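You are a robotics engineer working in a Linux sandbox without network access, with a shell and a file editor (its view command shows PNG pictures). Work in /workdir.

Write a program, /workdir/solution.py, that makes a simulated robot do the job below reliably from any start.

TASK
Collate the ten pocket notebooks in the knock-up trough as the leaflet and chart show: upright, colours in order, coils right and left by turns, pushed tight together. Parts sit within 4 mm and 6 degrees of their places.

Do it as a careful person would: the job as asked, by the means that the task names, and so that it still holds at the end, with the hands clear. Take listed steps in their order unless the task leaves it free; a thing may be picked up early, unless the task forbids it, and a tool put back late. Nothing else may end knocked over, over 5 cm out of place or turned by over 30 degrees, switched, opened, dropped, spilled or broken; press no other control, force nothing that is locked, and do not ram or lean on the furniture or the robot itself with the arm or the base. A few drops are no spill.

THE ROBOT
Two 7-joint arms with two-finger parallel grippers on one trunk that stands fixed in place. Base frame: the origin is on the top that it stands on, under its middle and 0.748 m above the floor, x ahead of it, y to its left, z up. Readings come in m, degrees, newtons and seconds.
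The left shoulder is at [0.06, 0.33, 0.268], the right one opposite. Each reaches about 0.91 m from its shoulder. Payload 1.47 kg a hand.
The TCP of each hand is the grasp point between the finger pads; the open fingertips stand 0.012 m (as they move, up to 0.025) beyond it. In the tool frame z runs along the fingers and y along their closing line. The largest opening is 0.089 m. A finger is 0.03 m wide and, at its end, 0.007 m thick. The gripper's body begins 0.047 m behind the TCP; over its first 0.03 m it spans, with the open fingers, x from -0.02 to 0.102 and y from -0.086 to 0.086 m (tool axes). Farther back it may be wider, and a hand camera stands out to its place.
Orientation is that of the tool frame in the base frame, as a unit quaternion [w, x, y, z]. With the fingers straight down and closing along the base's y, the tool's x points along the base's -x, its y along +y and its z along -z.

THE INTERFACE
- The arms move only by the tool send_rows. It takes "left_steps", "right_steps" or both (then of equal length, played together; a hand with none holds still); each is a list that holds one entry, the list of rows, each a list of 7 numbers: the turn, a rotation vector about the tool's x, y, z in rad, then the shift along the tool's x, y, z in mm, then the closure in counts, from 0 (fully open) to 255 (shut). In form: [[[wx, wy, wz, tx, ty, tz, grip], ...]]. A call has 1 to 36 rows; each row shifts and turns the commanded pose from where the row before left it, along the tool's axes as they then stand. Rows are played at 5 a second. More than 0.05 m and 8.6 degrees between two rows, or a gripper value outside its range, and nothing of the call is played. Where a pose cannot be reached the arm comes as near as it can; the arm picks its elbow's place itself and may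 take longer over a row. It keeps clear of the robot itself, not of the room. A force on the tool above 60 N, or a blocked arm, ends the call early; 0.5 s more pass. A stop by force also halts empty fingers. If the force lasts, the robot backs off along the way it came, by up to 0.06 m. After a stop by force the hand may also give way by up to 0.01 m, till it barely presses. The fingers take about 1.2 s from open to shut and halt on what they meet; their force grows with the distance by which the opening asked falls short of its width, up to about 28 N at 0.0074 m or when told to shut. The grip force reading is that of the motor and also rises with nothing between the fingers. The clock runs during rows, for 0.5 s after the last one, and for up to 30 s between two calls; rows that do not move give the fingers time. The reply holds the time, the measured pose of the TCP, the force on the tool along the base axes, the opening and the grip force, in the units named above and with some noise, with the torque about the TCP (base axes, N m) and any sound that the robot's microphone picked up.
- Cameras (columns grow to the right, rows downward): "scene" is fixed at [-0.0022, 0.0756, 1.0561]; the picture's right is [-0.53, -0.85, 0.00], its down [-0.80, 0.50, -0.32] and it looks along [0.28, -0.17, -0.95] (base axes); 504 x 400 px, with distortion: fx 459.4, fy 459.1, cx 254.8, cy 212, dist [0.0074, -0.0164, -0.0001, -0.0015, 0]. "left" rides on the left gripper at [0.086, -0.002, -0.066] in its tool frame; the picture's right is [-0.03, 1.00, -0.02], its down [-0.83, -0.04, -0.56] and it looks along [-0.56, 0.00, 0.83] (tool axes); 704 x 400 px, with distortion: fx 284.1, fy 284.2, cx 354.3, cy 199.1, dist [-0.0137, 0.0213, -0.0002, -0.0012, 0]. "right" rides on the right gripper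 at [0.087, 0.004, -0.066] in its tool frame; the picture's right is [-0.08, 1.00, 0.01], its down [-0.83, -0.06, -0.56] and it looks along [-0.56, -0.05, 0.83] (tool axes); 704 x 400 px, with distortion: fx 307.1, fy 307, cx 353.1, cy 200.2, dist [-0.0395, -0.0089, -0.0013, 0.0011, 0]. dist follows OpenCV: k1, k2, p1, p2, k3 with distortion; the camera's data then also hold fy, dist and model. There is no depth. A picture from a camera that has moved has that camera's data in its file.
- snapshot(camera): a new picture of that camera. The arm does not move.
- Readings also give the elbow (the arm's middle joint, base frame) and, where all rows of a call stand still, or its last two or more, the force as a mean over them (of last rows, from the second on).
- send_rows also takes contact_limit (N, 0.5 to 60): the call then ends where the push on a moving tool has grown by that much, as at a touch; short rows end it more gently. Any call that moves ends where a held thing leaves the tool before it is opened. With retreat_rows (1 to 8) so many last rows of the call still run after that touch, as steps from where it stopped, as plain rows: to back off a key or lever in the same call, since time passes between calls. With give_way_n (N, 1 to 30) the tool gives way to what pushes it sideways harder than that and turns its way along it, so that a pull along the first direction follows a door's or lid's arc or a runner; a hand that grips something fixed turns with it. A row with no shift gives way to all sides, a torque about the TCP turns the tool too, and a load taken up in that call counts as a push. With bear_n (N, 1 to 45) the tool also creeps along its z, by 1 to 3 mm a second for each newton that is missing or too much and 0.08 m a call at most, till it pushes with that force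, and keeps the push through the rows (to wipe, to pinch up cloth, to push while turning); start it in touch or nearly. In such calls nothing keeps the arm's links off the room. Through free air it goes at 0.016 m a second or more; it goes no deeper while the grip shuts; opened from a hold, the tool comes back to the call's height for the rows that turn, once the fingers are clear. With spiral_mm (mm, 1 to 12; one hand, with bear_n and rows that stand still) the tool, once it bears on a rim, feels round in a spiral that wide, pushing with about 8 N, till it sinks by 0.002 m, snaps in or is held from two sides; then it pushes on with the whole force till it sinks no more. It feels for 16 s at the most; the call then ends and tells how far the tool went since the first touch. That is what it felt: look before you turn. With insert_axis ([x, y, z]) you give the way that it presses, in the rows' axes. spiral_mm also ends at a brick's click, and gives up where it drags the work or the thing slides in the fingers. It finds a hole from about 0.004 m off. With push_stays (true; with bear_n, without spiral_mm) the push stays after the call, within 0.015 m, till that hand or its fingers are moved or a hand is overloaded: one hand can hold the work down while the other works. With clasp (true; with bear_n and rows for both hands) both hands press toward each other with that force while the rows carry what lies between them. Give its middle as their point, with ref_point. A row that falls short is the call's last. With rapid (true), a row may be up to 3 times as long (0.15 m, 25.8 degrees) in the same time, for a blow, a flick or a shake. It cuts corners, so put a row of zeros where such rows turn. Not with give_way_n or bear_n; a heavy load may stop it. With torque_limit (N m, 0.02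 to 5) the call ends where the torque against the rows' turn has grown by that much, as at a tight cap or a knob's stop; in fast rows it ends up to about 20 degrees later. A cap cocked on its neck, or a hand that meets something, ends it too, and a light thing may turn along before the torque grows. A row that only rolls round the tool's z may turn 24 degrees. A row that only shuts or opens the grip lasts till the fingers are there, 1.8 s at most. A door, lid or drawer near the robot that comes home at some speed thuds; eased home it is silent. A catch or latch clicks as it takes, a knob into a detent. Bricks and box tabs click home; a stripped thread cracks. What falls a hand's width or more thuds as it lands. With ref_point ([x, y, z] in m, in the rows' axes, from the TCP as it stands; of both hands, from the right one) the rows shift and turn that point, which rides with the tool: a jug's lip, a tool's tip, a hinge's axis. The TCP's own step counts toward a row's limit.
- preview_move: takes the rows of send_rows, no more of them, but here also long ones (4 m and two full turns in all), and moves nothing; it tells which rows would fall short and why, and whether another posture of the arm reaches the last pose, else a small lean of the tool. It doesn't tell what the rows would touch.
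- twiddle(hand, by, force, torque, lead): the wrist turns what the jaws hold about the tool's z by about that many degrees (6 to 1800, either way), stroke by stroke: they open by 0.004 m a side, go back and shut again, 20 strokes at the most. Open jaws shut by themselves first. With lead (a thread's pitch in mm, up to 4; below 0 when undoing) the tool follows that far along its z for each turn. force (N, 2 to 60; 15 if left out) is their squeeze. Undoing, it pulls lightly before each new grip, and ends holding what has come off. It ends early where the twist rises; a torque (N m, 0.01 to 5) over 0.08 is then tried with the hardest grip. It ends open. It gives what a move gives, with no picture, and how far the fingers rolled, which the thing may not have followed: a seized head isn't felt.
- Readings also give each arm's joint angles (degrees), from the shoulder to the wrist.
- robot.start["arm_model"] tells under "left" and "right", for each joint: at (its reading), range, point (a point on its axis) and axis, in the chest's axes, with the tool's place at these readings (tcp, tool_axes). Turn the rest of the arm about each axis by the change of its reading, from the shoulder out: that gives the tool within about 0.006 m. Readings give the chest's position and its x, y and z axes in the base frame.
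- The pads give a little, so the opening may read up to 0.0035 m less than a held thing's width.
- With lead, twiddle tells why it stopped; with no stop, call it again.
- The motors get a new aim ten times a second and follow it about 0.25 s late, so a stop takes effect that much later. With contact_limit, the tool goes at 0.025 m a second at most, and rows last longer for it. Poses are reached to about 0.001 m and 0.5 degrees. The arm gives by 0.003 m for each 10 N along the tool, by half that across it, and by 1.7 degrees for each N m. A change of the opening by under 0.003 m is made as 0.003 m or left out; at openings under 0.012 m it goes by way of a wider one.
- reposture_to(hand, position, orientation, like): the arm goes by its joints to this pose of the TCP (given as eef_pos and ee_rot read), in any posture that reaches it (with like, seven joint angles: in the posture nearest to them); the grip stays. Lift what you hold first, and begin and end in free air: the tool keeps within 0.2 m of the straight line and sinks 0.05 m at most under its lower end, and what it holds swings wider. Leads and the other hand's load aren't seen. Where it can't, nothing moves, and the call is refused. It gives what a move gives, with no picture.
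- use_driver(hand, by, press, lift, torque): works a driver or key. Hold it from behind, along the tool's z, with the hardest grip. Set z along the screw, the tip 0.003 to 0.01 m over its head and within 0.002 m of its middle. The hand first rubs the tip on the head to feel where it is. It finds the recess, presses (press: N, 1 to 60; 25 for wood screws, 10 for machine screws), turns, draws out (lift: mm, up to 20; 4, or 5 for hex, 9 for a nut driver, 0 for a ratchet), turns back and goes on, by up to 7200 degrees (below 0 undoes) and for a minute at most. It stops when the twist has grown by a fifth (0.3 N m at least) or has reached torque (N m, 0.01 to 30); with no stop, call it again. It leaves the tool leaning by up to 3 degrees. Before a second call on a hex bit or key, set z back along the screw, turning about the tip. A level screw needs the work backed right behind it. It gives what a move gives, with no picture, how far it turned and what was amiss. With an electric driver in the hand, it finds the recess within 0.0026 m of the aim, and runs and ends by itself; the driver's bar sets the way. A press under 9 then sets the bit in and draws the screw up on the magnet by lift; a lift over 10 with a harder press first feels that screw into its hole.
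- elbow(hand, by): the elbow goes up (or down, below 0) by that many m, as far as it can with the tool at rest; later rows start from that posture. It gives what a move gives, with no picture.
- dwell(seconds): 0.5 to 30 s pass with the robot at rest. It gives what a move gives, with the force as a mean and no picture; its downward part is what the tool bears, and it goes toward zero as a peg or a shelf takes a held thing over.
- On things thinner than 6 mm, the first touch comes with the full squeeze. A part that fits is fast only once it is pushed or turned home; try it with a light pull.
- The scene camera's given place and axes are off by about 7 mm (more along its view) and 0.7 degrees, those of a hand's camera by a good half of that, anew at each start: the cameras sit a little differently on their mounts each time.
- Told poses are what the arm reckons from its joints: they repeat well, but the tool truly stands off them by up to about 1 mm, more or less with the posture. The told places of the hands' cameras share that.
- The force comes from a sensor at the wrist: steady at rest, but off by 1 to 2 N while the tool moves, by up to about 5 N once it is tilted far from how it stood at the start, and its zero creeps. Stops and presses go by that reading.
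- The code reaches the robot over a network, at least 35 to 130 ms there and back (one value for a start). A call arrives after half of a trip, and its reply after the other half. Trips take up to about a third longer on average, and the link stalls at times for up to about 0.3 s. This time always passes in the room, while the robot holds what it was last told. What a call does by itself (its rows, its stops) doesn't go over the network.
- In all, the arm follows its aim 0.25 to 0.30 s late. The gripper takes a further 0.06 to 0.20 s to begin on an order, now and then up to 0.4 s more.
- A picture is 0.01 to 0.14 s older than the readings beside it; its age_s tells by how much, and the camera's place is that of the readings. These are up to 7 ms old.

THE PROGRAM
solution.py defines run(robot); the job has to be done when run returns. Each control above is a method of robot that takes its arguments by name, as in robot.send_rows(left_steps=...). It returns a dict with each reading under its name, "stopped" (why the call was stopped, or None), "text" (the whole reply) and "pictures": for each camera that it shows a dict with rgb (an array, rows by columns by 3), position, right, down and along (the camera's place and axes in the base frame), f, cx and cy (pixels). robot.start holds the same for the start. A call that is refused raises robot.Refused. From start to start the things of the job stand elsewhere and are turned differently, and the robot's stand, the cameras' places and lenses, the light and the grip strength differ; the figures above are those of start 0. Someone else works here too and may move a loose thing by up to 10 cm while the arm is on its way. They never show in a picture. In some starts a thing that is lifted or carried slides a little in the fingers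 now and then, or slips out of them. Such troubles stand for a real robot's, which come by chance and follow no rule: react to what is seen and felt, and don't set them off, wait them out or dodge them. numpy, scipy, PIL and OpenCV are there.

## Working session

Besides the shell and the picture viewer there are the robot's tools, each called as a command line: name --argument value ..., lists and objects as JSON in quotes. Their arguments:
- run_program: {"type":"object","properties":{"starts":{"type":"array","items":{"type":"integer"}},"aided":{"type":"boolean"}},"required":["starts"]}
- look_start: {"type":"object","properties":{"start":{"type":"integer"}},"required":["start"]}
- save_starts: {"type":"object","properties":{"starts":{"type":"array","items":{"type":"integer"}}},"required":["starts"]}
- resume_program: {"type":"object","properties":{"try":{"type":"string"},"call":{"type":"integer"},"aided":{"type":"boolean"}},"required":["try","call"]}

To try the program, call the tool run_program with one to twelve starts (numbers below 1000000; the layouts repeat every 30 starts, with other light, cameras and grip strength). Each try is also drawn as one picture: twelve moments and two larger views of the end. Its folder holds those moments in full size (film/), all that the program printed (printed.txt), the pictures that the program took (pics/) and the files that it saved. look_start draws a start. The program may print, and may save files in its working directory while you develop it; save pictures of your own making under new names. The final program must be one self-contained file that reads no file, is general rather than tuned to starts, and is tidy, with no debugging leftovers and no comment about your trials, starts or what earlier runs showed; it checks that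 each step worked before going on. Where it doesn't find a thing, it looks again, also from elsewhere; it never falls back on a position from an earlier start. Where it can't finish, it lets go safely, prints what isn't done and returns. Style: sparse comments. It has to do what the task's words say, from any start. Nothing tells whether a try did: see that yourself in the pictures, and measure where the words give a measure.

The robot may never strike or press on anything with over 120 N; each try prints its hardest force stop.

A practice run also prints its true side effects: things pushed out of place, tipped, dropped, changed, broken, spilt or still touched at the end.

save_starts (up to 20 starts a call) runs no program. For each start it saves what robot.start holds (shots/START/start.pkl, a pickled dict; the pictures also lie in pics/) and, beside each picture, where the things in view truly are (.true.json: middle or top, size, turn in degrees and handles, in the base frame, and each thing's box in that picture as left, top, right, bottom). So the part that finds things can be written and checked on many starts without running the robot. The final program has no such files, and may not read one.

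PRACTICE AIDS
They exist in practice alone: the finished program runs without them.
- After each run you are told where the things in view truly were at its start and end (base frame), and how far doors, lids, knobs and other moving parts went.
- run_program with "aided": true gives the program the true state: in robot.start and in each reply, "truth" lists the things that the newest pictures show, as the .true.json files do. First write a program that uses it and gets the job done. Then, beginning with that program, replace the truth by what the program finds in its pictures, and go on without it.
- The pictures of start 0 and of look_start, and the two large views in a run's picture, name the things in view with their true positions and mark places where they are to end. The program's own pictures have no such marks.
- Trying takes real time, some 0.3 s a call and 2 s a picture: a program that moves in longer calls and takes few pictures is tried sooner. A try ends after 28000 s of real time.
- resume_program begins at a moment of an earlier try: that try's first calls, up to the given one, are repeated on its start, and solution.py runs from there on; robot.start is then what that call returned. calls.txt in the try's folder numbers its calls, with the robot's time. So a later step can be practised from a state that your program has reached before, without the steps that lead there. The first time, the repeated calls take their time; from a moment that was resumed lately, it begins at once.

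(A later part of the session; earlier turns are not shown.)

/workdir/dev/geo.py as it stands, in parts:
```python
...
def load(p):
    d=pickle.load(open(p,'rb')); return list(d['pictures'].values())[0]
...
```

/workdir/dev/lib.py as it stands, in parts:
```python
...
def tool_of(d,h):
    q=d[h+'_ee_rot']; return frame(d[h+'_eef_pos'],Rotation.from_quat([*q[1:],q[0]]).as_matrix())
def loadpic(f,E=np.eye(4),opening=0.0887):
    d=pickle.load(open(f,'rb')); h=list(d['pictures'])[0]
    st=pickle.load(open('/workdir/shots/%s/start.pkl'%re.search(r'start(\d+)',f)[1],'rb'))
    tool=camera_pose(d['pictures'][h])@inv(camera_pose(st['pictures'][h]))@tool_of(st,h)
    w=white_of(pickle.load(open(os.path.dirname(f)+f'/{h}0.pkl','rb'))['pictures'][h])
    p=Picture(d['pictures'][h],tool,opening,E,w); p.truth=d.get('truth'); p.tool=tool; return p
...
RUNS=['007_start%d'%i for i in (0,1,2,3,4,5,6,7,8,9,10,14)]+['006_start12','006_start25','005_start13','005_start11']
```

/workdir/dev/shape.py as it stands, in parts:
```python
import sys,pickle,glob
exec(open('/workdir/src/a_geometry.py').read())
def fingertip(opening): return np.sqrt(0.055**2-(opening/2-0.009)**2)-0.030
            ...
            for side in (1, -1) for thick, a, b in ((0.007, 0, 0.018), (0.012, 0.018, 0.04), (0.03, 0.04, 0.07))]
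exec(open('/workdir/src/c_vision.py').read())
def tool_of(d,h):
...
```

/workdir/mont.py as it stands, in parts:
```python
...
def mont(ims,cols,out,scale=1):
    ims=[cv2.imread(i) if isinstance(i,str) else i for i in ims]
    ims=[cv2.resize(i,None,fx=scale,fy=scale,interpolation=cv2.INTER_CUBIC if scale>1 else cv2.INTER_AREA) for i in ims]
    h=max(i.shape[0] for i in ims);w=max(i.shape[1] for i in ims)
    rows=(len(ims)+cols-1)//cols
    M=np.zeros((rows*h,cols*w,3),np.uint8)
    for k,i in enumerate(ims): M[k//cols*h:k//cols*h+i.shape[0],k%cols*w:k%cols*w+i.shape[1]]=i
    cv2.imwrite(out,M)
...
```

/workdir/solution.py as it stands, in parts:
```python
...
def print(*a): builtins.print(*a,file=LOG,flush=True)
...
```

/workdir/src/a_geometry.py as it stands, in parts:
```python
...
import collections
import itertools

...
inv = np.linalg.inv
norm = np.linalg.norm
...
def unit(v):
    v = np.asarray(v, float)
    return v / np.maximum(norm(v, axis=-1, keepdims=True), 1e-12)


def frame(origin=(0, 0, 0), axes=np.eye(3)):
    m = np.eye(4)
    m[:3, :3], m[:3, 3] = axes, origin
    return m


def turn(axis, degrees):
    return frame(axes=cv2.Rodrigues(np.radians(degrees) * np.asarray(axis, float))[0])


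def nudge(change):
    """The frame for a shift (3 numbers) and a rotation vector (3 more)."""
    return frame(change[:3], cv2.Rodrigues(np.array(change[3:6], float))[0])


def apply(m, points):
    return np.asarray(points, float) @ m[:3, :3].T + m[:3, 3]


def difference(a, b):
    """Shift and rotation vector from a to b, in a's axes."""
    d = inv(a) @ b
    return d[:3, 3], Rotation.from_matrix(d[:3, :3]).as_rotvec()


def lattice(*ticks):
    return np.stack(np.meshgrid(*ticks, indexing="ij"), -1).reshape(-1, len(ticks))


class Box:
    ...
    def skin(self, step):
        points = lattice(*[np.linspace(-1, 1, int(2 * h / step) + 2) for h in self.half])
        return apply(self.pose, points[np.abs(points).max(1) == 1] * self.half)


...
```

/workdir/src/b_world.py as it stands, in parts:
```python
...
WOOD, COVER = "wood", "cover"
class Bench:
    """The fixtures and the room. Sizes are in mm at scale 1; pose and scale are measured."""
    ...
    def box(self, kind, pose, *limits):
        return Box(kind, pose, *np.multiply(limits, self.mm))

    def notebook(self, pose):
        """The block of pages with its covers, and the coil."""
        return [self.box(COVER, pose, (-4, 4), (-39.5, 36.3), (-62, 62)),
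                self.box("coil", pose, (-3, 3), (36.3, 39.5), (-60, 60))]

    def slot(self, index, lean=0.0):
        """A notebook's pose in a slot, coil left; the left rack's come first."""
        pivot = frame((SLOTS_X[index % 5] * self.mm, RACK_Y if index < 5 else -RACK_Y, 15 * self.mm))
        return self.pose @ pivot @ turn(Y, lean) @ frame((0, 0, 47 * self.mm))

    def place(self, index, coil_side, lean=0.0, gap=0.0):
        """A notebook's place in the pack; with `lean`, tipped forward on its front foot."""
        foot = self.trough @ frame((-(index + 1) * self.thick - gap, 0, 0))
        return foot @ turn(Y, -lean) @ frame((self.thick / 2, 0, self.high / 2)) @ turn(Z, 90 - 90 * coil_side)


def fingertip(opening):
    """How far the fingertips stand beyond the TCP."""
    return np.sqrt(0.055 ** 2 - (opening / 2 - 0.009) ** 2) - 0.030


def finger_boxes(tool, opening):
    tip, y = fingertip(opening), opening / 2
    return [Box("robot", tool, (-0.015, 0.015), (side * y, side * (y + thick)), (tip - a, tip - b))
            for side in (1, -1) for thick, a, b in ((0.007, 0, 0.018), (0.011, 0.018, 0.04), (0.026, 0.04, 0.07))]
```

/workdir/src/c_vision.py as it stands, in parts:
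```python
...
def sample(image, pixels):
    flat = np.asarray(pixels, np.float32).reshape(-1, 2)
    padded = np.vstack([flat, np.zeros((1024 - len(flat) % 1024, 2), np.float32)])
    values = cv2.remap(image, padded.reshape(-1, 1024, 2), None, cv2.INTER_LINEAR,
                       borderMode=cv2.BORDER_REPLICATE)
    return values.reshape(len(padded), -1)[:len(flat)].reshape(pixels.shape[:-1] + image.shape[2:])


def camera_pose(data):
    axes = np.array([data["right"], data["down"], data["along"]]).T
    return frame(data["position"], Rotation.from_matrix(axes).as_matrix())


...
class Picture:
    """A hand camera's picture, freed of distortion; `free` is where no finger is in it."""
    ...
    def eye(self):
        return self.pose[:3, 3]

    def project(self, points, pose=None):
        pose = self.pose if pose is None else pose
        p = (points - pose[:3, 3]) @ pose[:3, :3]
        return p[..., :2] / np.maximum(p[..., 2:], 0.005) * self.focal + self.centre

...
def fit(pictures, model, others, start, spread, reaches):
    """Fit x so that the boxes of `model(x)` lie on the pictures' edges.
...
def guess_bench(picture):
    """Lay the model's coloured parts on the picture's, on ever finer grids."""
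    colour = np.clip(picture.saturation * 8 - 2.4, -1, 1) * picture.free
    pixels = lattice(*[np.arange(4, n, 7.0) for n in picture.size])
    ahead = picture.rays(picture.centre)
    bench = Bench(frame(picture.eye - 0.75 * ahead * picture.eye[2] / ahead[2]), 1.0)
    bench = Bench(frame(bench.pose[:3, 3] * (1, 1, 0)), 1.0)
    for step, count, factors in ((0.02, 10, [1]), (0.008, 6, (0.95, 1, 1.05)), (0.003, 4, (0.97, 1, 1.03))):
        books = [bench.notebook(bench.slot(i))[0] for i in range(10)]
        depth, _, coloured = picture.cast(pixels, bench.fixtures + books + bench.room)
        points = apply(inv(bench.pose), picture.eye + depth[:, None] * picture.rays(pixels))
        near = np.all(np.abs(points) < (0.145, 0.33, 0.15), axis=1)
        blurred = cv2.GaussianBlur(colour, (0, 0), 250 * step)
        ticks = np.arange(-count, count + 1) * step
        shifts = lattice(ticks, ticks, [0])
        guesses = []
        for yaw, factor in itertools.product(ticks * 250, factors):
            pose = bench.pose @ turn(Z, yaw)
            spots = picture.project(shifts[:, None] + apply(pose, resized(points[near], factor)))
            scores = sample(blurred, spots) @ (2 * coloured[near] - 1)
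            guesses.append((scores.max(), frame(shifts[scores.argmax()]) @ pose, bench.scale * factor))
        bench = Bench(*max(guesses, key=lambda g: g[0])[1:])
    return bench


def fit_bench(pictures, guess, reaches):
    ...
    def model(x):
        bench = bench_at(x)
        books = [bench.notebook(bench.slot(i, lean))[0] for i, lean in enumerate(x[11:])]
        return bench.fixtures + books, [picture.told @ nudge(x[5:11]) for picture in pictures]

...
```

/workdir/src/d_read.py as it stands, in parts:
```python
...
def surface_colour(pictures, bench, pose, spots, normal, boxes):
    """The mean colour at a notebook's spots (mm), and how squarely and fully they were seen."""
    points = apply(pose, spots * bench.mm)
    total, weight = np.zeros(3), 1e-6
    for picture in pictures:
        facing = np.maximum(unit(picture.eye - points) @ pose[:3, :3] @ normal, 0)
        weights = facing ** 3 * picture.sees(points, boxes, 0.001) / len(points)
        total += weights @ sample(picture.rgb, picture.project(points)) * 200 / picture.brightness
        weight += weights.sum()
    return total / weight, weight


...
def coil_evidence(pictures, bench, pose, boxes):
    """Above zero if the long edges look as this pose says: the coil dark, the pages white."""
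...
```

```bash
cd /workdir; python3 - <<'E'
s=open('src/b_world.py').read()
a=s.index('    def notebook('); b=s.index('    def slot(')
s=s[:a]+'''    def notebook(self, pose):
        return self.box(COVER, pose, (-4, 4), (-39.5, 39.5), (-62, 62))

    def pages(self, pose):
        """A notebook without its coil."""
        return self.box(COVER, pose, (-4, 4), (-39.5, 36.3), (-62, 62))

'''+s[b:]
s+='''
@functools.lru_cache(None)
def hand_skin(opening):
    """Points all over the hand, in the tool's frame."""
    return np.vstack([box.skin(0.006) for box in finger_boxes(np.eye(4), opening)]
                     + [box.skin(0.009) for box in body_boxes(np.eye(4), opening)])


def body_boxes(tool, opening):
    return [Box("robot", tool, (-0.02, 0.102), (-0.086, 0.086), (-0.077, -0.047)),
            Box("robot", tool, (-0.045, 0.11), (-0.086, 0.086), (-0.13, -0.077))]


'''
open('src/b_world.py','w').write(s)
s=open('src/c_vision.py').read()
s=s.replace("bench.notebook(bench.slot(i))[0]","bench.pages(bench.slot(i))").replace("bench.notebook(bench.slot(i, lean))[0]","bench.pages(bench.slot(i, lean))")
open('src/c_vision.py','w').write(s)
s=open('src/a_geometry.py').read()
s=s.replace("import itertools","import functools\nimport itertools")
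s=s.replace('''def lattice(''','''def between(a, b, step, degrees=8.0):
    """Poses on the straight way from a to b, b among them."""
    shift, spin = difference(a, b)
    n = int(max(norm(shift) / step, np.degrees(norm(spin)) / degrees)) + 1
    return [a @ nudge(np.r_[shift, spin] * (i + 1) / n) for i in range(n)]


def facing(origin, z, y):
    """The frame with this z axis whose y axis is as near to `y` as can be."""
    x = unit(np.cross(y, z))
    return frame(origin, np.array([x, np.cross(unit(z), x), unit(z)]).T)


def lattice(''')
open('src/a_geometry.py','w').write(s)
s=open('src/d_read.py').read()
s=s.replace("facing = np","square = np").replace("facing ** 3","square ** 3")
open('src/d_read.py','w').write(s)
E
cat > src/f_arm.py <<'E'
# ---------------------------------------------------------------- the arms

OPEN, SHUT = 0.0887, 0.0
PARKED = np.array([35.0, 0, 0, 25, 0, 115, 0])


class Mishap(Exception):
    """A step did not work; the job goes on after a new look."""


class Stuck(Exception):
    """The job cannot be finished."""


class Arm:
    """One arm. `book` is what it holds, and `grasp` the tool's pose in that notebook's frame."""

    def __init__(self, robot, side):
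        self.robot, self.side = robot, side
        start, model = robot.start, robot.start["arm_model"][side]
        chest = frame(start["chest position"], np.transpose(start["chest axes"]))
        self.points, self.axes = apply(chest, model["point"]), unit(model["axis"] @ chest[:3, :3].T)
        self.zero, self.limits = np.array(model["at"]), np.array(model["range"]) + (4, -4)
        self.flange = chest @ frame(model["tcp"], np.transpose(model["tool_axes"]))
        self.book = self.grasp = None
        self.asked = OPEN
        self.read(start)
        self.camera = inv(self.tool) @ camera_pose(start["pictures"][side])

    def read(self, reply):
        w, *xyz = reply[self.side + "_ee_rot"]
        self.tool = frame(reply[self.side + "_eef_pos"], Rotation.from_quat([*xyz, w]).as_matrix())
        self.joints = np.array(reply[self.side + "_joint angles"], float)
        self.opening = reply[self.side + "_opening"]

    def chain(self, joints):
        """A point on each joint's axis, the axes and the tool's pose."""
        moved, points, axes = np.eye(4), [], []
        for point, axis, angle in zip(self.points, self.axes, joints - self.zero):
            points.append(apply(moved, point))
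            axes.append(moved[:3, :3] @ axis)
            step = turn(axis, angle)
            step[:3, 3] = point - step[:3, :3] @ point
            moved = moved @ step
        return np.array(points), np.array(axes), moved @ self.flange

    def solve(self, tool, joints):
        """Joint angles near `joints`, the third one kept, that give this pose; or None."""
        joints, used = np.array(joints, float), [0, 1, 3, 4, 5, 6]
        for _ in range(20):
            points, axes, now = self.chain(joints)
            error = np.r_[tool[:3, 3] - now[:3, 3], cv2.Rodrigues(tool[:3, :3] @ now[:3, :3].T)[0][:, 0]]
            if norm(error) < 0.0003:
                joints = (joints + 180) % 360 - 180
                return joints if np.all((self.limits[:, 0] < joints) & (joints < self.limits[:, 1])) else None
            slopes = np.hstack([np.cross(axes, now[:3, 3] - points), axes])[used]
            step = np.linalg.solve(slopes @ slopes.T + 1e-4 * np.eye(6), slopes @ error)
            joints[used] += np.degrees(step) / max(1, np.abs(step).max() / 0.5)
        return None

    def postures(self, tool):
        """Joint angles that give this pose, with the elbow upright first."""
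        outward = tool[:3, 3] - 0.25 * tool[:3, 2] - self.points[0]
        heading = np.degrees(np.arctan2(outward[1], outward[0])) * self.axes[0, 2]
        for swivel in (0, 35, -35):
            seed = np.array([heading - swivel, -10, swivel, 115, 0, 70, 0])
            wrist = inv(self.chain(seed)[2]) @ tool
            roll = np.degrees(np.arctan2(wrist[1, 0] - wrist[0, 1], wrist[0, 0] + wrist[1, 1]))
            seed[6] = roll * (self.axes[6] @ self.flange[:3, 2])
            joints = self.solve(tool, seed)
            if joints is not None:
                yield joints

    def limbs(self, joints):
        """Pillar, upper arm, forearm and wrist, each as two ends and a radius."""
        points, _, tool = self.chain(joints)
        shoulder, elbow, wrist = points[[0, 3, 5]]
        return [(shoulder * (1, 1, 0), shoulder, 0.05), (shoulder, elbow, 0.08), (elbow, wrist, 0.065),
                (apply(tool, -0.25 * Z), apply(tool, -0.15 * Z), 0.05)]

    def boxes(self, joints, opening):
        boxes = []
        for a, b, r in self.limbs(joints):
            boxes.append(Box("robot", facing(a, b - a, X + Y / 99), (-r, r), (-r, r), (-r, norm(b - a) + r)))
        tool = self.chain(joints)[2]
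        return boxes + body_boxes(tool, opening) + finger_boxes(tool, opening)

    def clearance(self, joints, boxes):
        """How far the limbs stay from the boxes."""
        limbs = self.limbs(joints)[1:]
        balls = np.vstack([np.linspace(a, b, 7) for a, b, _ in limbs])
        return clearance(balls, boxes, np.repeat([r for *_, r in limbs], 7))

    def rows(self, poses, step):
        counts = np.interp(self.asked, (0, 0.012, 0.0227, 0.0369, 0.054, OPEN), (255, 220, 190, 150, 100, 0))
        way = [self.tool]
        for pose in poses:
            way += between(way[-1], pose, step)
        changes = [difference(a, b) for a, b in zip(way, way[1:])]
        return [np.r_[spin, 1000 * shift].round(6).tolist() + [round(counts)] for shift, spin in changes]

    def follow(self, reply, may_touch=False):
        """Take in a move's reply; True if the move ended at a touch."""
        self.read(reply)
        stopped = reply["stopped"] or ""
        if self.book and self.asked == SHUT and ("left the tool" in stopped or self.opening < 0.003):
            self.book.sure, self.book = False, None
            raise Mishap("a notebook slipped out of the fingers")
        if stopped and not may_touch:
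            raise Mishap(stopped)
        return bool(stopped)

    def can_move(self, *poses):
        text = self.robot.preview_move(**{self.side + "_steps": [self.rows(poses, 0.04)[:36]]})["text"]
        return "every row is in reach" in text

    def move(self, *poses, step=0.04, **options):
        """Go through the poses in straight lines; True if the move ended at a touch."""
        rows = self.rows(poses, step)
        for i in range(0, len(rows), 36):
            reply = self.robot.send_rows(**{self.side + "_steps": [rows[i:i + 36]]}, **options)
            if self.follow(reply, "contact_limit" in options):
                return True
        return False

    def jaws(self, opening):
        self.asked = opening
        self.move(self.tool)

    def swing(self, tool, joints):
        """Go to the pose by the joints; False if the robot refuses."""
        *xyz, w = Rotation.from_matrix(tool[:3, :3]).as_quat().tolist()
        try:
            self.follow(self.robot.reposture_to(hand=self.side, position=tool[:3, 3].tolist(),
                                                orientation=[w, *xyz], like=joints.tolist()))
        except self.robot.Refused:
            return False
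        return True


E
cat > dev/h_photo.py <<'E'
import pickle
def run(robot):
    L,R=Arm(robot,'left'),Arm(robot,'right')
    print(L.swing(L.chain(PARKED)[2],PARKED))
    def go(a,T):
        for q in a.postures(T):
            ok=a.swing(T,q); print(a.side,ok,q.round(),a.joints.round())
            if ok: return
    c=np.array([0.3,-0.12,0.28])
    go(R,facing(c,-Z,Y))
    go(L,facing(c+[0,0.26,0.07],-Y,Z)@inv(L.camera)@np.eye(4)) if 0 else go(L,facing(c+[0,0.27,0.08],-Y,-Z)@inv(L.camera))
    n=0
    for y in (Y,X):
        go(R,facing(c,-Z,y))
        for o in (OPEN,0.0227,SHUT):
            R.jaws(o); r=robot.snapshot(camera='left')
            pickle.dump((r['pictures']['left'],L.tool,R.tool,R.opening),open(f'h{n}.pkl','wb')); n+=1
E
cat src/*.py dev/h_photo.py > solution.py; python3 -c "import solution"
```

```text
(no output)
```

run_program --starts '[1]' --aided true

```text
start 1: the program ran to its end; ended at 18 s after 19 calls; force stops 0; side effects: none; picture: runs/008_start1/film.png
truly, at the start (base frame, m): pocket notebook middle [0.378, 0.217, 0.061], turned -96.0 degrees; pocket notebook middle [0.415, 0.212, 0.061], turned -96.0 degrees; pocket notebook middle [0.452, 0.208, 0.061], turned -96.0 degrees; pocket notebook middle [0.304, 0.225, 0.061], turned -96.0 degrees; pocket notebook middle [0.26, -0.173, 0.061], turned -96.0 degrees; pocket notebook middle [0.297, -0.177, 0.061], turned -96.0 degrees; pocket notebook middle [0.334, -0.181, 0.061], turned -96.0 degrees; pocket notebook middle [0.372, -0.185, 0.061], turned -96.0 degrees; pocket notebook middle [0.341, 0.221, 0.061], turned -96.0 degrees; pocket notebook middle [0.409, -0.189, 0.061], turned -96.0 degrees; collating chart middle [0.594, -0.23, 0.195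], turned -95.0 degrees; leaflet middle [0.643, 0.182, 0.206], turned -96.0 degrees
truly, at the end (base frame, m): pocket notebook middle [0.378, 0.217, 0.061], turned -96.0 degrees; pocket notebook middle [0.415, 0.212, 0.061], turned -96.0 degrees; pocket notebook middle [0.452, 0.208, 0.061], turned -96.0 degrees; pocket notebook middle [0.304, 0.225, 0.061], turned -96.0 degrees; pocket notebook middle [0.26, -0.173, 0.061], turned -96.0 degrees; pocket notebook middle [0.297, -0.177, 0.061], turned -96.0 degrees; pocket notebook middle [0.334, -0.181, 0.061], turned -96.0 degrees; pocket notebook middle [0.372, -0.185, 0.061], turned -96.0 degrees; pocket notebook middle [0.341, 0.221, 0.061], turned -96.0 degrees; pocket notebook middle [0.409, -0.189, 0.061], turned -96.0 degrees; collating chart middle [0.594, -0.23, 0.195], turned -95.0 degrees
True
right True [  41.  -31.    0.  137.   -0.   74. -139.] [  41.  -32.   -0.  138.    0.   74. -139.]
left False [   8.   -1.    0.  166.  106.  117. -160.] [ 37.   1.  -2.  23.  -0. 116.   0.]
left False [ -27.   -2.   35.  166.  106.  118. -160.] [ 37.   1.  -2.  23.  -0. 116.   0.]
left False [  43.   -2.  -35.  166.  105.  116. -160.] [ 37.   1.  -2.  23.  -0. 116.   0.]
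right True [  41.  -31.    0.  137.   -0.   74. -139.] [  41.  -32.   -0.  137.    0.   74. -139.]
right True [ 41. -31.   0. 137.  -0.  74. -49.] [ 40. -31.   1. 137.   0.  74. -49.]
```

```bash
cd /workdir; sed -i 's/c=np.array(\[0.3,-0.12,0.28\])/c=np.array([0.38,-0.2,0.28])/; s/ if 0 else go(L.*$//' dev/h_photo.py; cat src/*.py dev/h_photo.py > solution.py; grep -n "go(L" dev/h_photo.py; python3 - <<'E'
import sys; sys.path.insert(0,'dev')
from lib import *
class R: start=pickle.load(open('shots/1/start.pkl','rb'))
L=Arm(R,'left'); c=np.array([0.38,-0.2,0.28])
for d in (Z,-Z,X,-X):
    T=facing(c+[0,0.26,0.07],-Y,d)@inv(L.camera); print(T[:3,3]*1000,T[:3,2],list(L.postures(T)))
E
```

```text
11:    go(L,facing(c+[0,0.26,0.07],-Y,Z)@inv(L.camera)@np.eye(4))
[391.9 -40.3 397. ] [ 0.  -0.9 -0.5] [array([ 32.2, -19.9,   0. , 129.1,  66.5,  52.5,  90.7]), array([-12.3, -25.3,  35. , 127.9,  78.5,  67.9,  86.1]), array([ 75.6, -26. , -35. , 131.1,  49.7,  38.6, 100.1])]
[368.1 -40.3 303. ] [-0.  -0.9  0.5] [array([  22.8,   14.3,    0. ,  146.2,  120.4,  111.2, -157.9]), array([ -12.1,   17.7,   35. ,  145.3,  114.7,  102.9, -161.7]), array([  58.1,   17.2,  -35. ,  147.1,  127. ,  118.9, -153.2])]
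[427.  -40.3 338.1] [-0.5 -0.9 -0. ] [array([ 16.2,  17.1,   0. , 110.1,  81. , 100.5, 145.1]), array([-14.2,  20.1,  35. , 110.5,  73.9,  91.4, 146.7]), array([ 46.5,  20.2, -35. , 109.9,  88.2, 109.7, 144.3])]
[333.  -40.3 361.9] [ 0.5 -0.9  0. ] [array([ 44. ,  -8. ,   0. , 164.3, -17.4, -68. , 100. ]), array([ 15.7, -42.5,  35. , 157.4, 155.8,  40.6, -44.1]), array([ 81.2, -10.1, -35. , 164.7, -14.7, -66.5,  93.3])]
```

run_program --starts '[1]' --aided true

```text
start 1: the program ran to its end; ended at 21 s after 17 calls; force stops 0; side effects: none; picture: runs/009_start1/film.png
truly, at the start (base frame, m): pocket notebook middle [0.378, 0.217, 0.061], turned -96.0 degrees; pocket notebook middle [0.415, 0.212, 0.061], turned -96.0 degrees; pocket notebook middle [0.452, 0.208, 0.061], turned -96.0 degrees; pocket notebook middle [0.304, 0.225, 0.061], turned -96.0 degrees; pocket notebook middle [0.26, -0.173, 0.061], turned -96.0 degrees; pocket notebook middle [0.297, -0.177, 0.061], turned -96.0 degrees; pocket notebook middle [0.334, -0.181, 0.061], turned -96.0 degrees; pocket notebook middle [0.372, -0.185, 0.061], turned -96.0 degrees; pocket notebook middle [0.341, 0.221, 0.061], turned -96.0 degrees; pocket notebook middle [0.409, -0.189, 0.061], turned -96.0 degrees; collating chart middle [0.594, -0.23, 0.195], turned -95.0 degrees; leaflet middle [0.643, 0.182, 0.206], turned -96.0 degrees
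truly, at the end (base frame, m): pocket notebook middle [0.378, 0.217, 0.061], turned -96.0 degrees; pocket notebook middle [0.415, 0.212, 0.061], turned -96.0 degrees; pocket notebook middle [0.452, 0.208, 0.061], turned -96.0 degrees; pocket notebook middle [0.304, 0.225, 0.061], turned -96.0 degrees; pocket notebook middle [0.26, -0.173, 0.061], turned -96.0 degrees; pocket notebook middle [0.297, -0.177, 0.061], turned -96.0 degrees; pocket notebook middle [0.334, -0.181, 0.061], turned -96.0 degrees; pocket notebook middle [0.372, -0.185, 0.061], turned -96.0 degrees; pocket notebook middle [0.341, 0.221, 0.061], turned -96.0 degrees; pocket notebook middle [0.409, -0.189, 0.061], turned -96.0 degrees; collating chart middle [0.594, -0.23, 0.195], turned -95.0 degrees; leaflet middle [0.643, 0.182, 0.206], turned -96.0 degrees
True
right True [  22.  -26.    0.  133.   -0.   73. -158.] [  23.  -26.   -1.  133.   -0.   73. -158.]
left True [ 32. -20.   0. 129.  66.  52.  91.] [ 31. -20.   1. 129.  67.  52.  91.]
right True [  22.  -26.    0.  133.   -0.   73. -158.] [  23.  -26.   -1.  133.   -0.   73. -158.]
right True [ 22. -26.   0. 133.  -0.  73. -68.] [ 22. -26.   0. 133.   0.  72. -68.]
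```

```bash
cd /workdir; cat > dev/v3.py <<'E'
from lib import *
r=[]
for n in (0,2,3,5):
    d,Lt,Rt,o=pickle.load(open(f'runs/009_start1/h{n}.pkl','rb'))
    p=Picture(d,Lt,OPEN,np.eye(4),np.ones(3))
    g=lattice([0],np.arange(-.2,.04,.0004),np.arange(-.14,.14,.0004))
    g=g[:,[2,0,1]] if n<3 else g[:,[0,2,1]]
    im=(255*(sample(p.rgb,p.project(apply(Rt,g)))/255)**.6).reshape(600,-1,3)[...,::-1].astype(np.uint8).copy()
    for k in range(0,700,50):
        for j in range(0,600,50): cv2.circle(im,(k,j),2,(0,0,255) if k==350 or j==500 else (0,255,0),-1)
    r.append(im); print(apply(inv(Rt),p.eye)*1000)
mont(r,2,'v/a.png')
E
python3 dev/v3.py
```

```text
[  0.4 260.2 -69. ]
[  0.4 260.2 -69.1]
[259.9  -0.6 -70.4]
[259.8  -0.5 -70.5]
```

View /workdir/v/a.png

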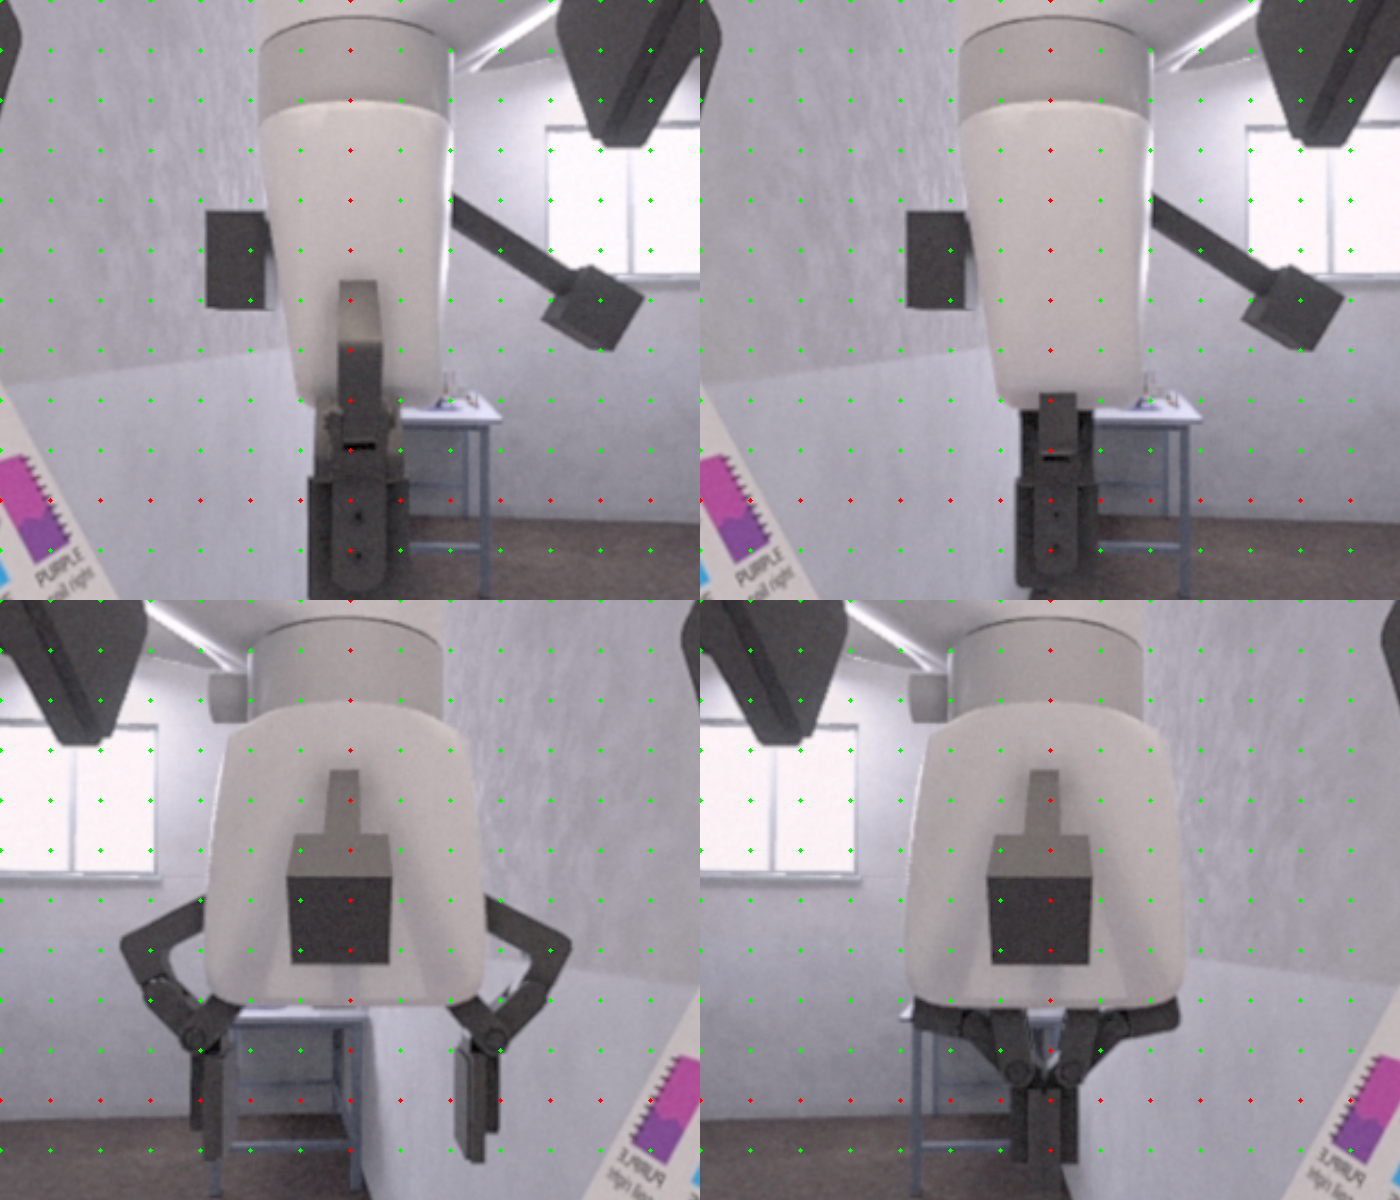

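```bash
cd /workdir; python3 - <<'E'
s=open('src/b_world.py').read()
a=s.index('def finger_boxes(')
s=s[:a]+'''def finger_boxes(tool, opening):
    tip, y = fingertip(opening), opening / 2
    parts = ((0.015, 0.007, 0, 0.018), (0.015, 0.011, 0.018, 0.029), (0.015, 0.019, 0.029, 0.042),
             (0.014, 0.034, 0.042, 0.066), (0.008, 0.053 - 0.09 * opening, 0.052, 0.09))
    return [Box("robot", tool, (-x, x), (side * y, side * (y + thick)), (tip - a, tip - b))
            for side in (1, -1) for x, thick, a, b in parts]


def body_boxes(tool):
    """The gripper's housing, its plug, the camera's bracket and the camera."""
    parts = (((-0.029, 0.029), 0.054, (-0.08, -0.044)), ((-0.038, 0.038), 0.054, (-0.175, -0.08)),
             ((-0.06, -0.038), 0.022, (-0.117, -0.076)), ((0.038, 0.07), 0.01, (-0.125, -0.083)),
             ((0.07, 0.117), 0.024, (-0.099, -0.053)))
    return [Box("robot", tool, xs, (-y, y), zs) for xs, y, zs in parts]


@functools.lru_cache(None)
def hand_skin(opening):
    """Points all over the hand, in the tool's frame."""
    return np.vstack([box.skin(0.008) for box in finger_boxes(np.eye(4), opening)]
                     + [box.skin(0.014) for box in body_boxes(np.eye(4))])


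'''
open('src/b_world.py','w').write(s)
s=open('src/c_vision.py').read()
s+='''def fit_notebook(pictures, bench, pose, others, reaches):
    def model(x):
        return [bench.pages(pose @ nudge(x))], [picture.pose for picture in pictures]

    x, support = fit(pictures, model, others, np.zeros(6), [0.002] * 3 + [0.04] * 3, reaches)
    return pose @ nudge(x), support


'''
open('src/c_vision.py','w').write(s)
E
cat > dev/t4.py <<'E'
from lib import *
print(len(hand_skin(0.02)))
c=[]
for s in range(30):
    st=pickle.load(open(f'shots/{s}/start.pkl','rb'))
    for h in ('left','right'): c.append((inv(tool_of(st,h))@camera_pose(st['pictures'][h]))[:3,3]*1000)
print(np.min(c,0),np.max(c,0))
fits=pickle.load(open('dev/fits.pkl','rb'))
for run in RUNS[:9]:
    pose,s,E,l=fits[run]; b=Bench(pose,s); D=[];Q=[];Q2=[];CE=[]
    for k in range(10):
        p=loadpic(f'runs/{run}/p{k}.pkl',E,0.015); P=[b.place(i,1 if i%2 else -1) for i in range(11)]
        oth=b.fixtures+[b.pages(x) for x in P[:k]]
        N,q=fit_notebook([p],b,P[k],oth,(6,4,3,2,2)); D.append(np.concatenate(difference(P[k],N))*1000*([1,1,1,1,1,1] if k%2 else [-1,-1,1,-1,-1,1])); Q.append(q)
        CE.append(coil_evidence([p],b,N,oth))
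        Q2.append(fit_notebook([p],b,P[k+1],oth+[b.pages(P[k])],(6,4,3,2,2))[1])
    print(run[4:],np.mean(D,0),np.abs(D).max(0),np.round([min(Q)*100,max(Q2)*100,min(CE)*100]))
E
python3 dev/t4.py
```

```text
1438
[ 82.9  -7.  -67.9] [ 96.8   5.1 -60.6]
start0 [-0.6 -0.5  1.5  0.5 10.8  1.9] [ 2.2  1.5  2.9  3.9 57.7 11.5] [92. 80.  8.]
start1 [-0.7  1.   1.   5.1 23.3 -0.5] [ 1.5  2.5  2.6 52.5 60.2 12.4] [32. 88.  2.]
start2 [-0.5  0.6  1.7  3.  25.8 -1.9] [  3.3   1.5   3.2  33.6 114.   26.3] [30. 74. 12.]
start3 [-0.5  0.3  1.5 -5.4 10.1  4.1] [ 5.6  2.1  4.  39.3 68.  18.1] [80. 88.  9.]
start4 [-0.8  0.4  2.1 -1.8 17.3  1.3] [  4.3   1.3   3.3   9.3 100.2   4.4] [86. 67.  7.]
start5 [-0.2  0.4  3.  -3.6  6.2  0.6] [ 0.5  2.1  4.4 19.7 10.5 10.3] [91. 57.  1.]
start6 [-0.3  0.5  1.6 -2.8 12.2  1.8] [ 2.1  1.6  3.3 18.  52.1  9.6] [85. 46. 10.]
start7 [ 0.7 -0.3  2.4 -2.6  6.2  1.2] [ 0.9  1.2  3.8  9.9  8.6 10.1] [86. 65. -6.]
start8 [-0.7  0.7  1.5 -7.  21.8  2.5] [ 4.5  2.2  3.9 34.6 58.5 14.2] [80. 81.  9.]
```

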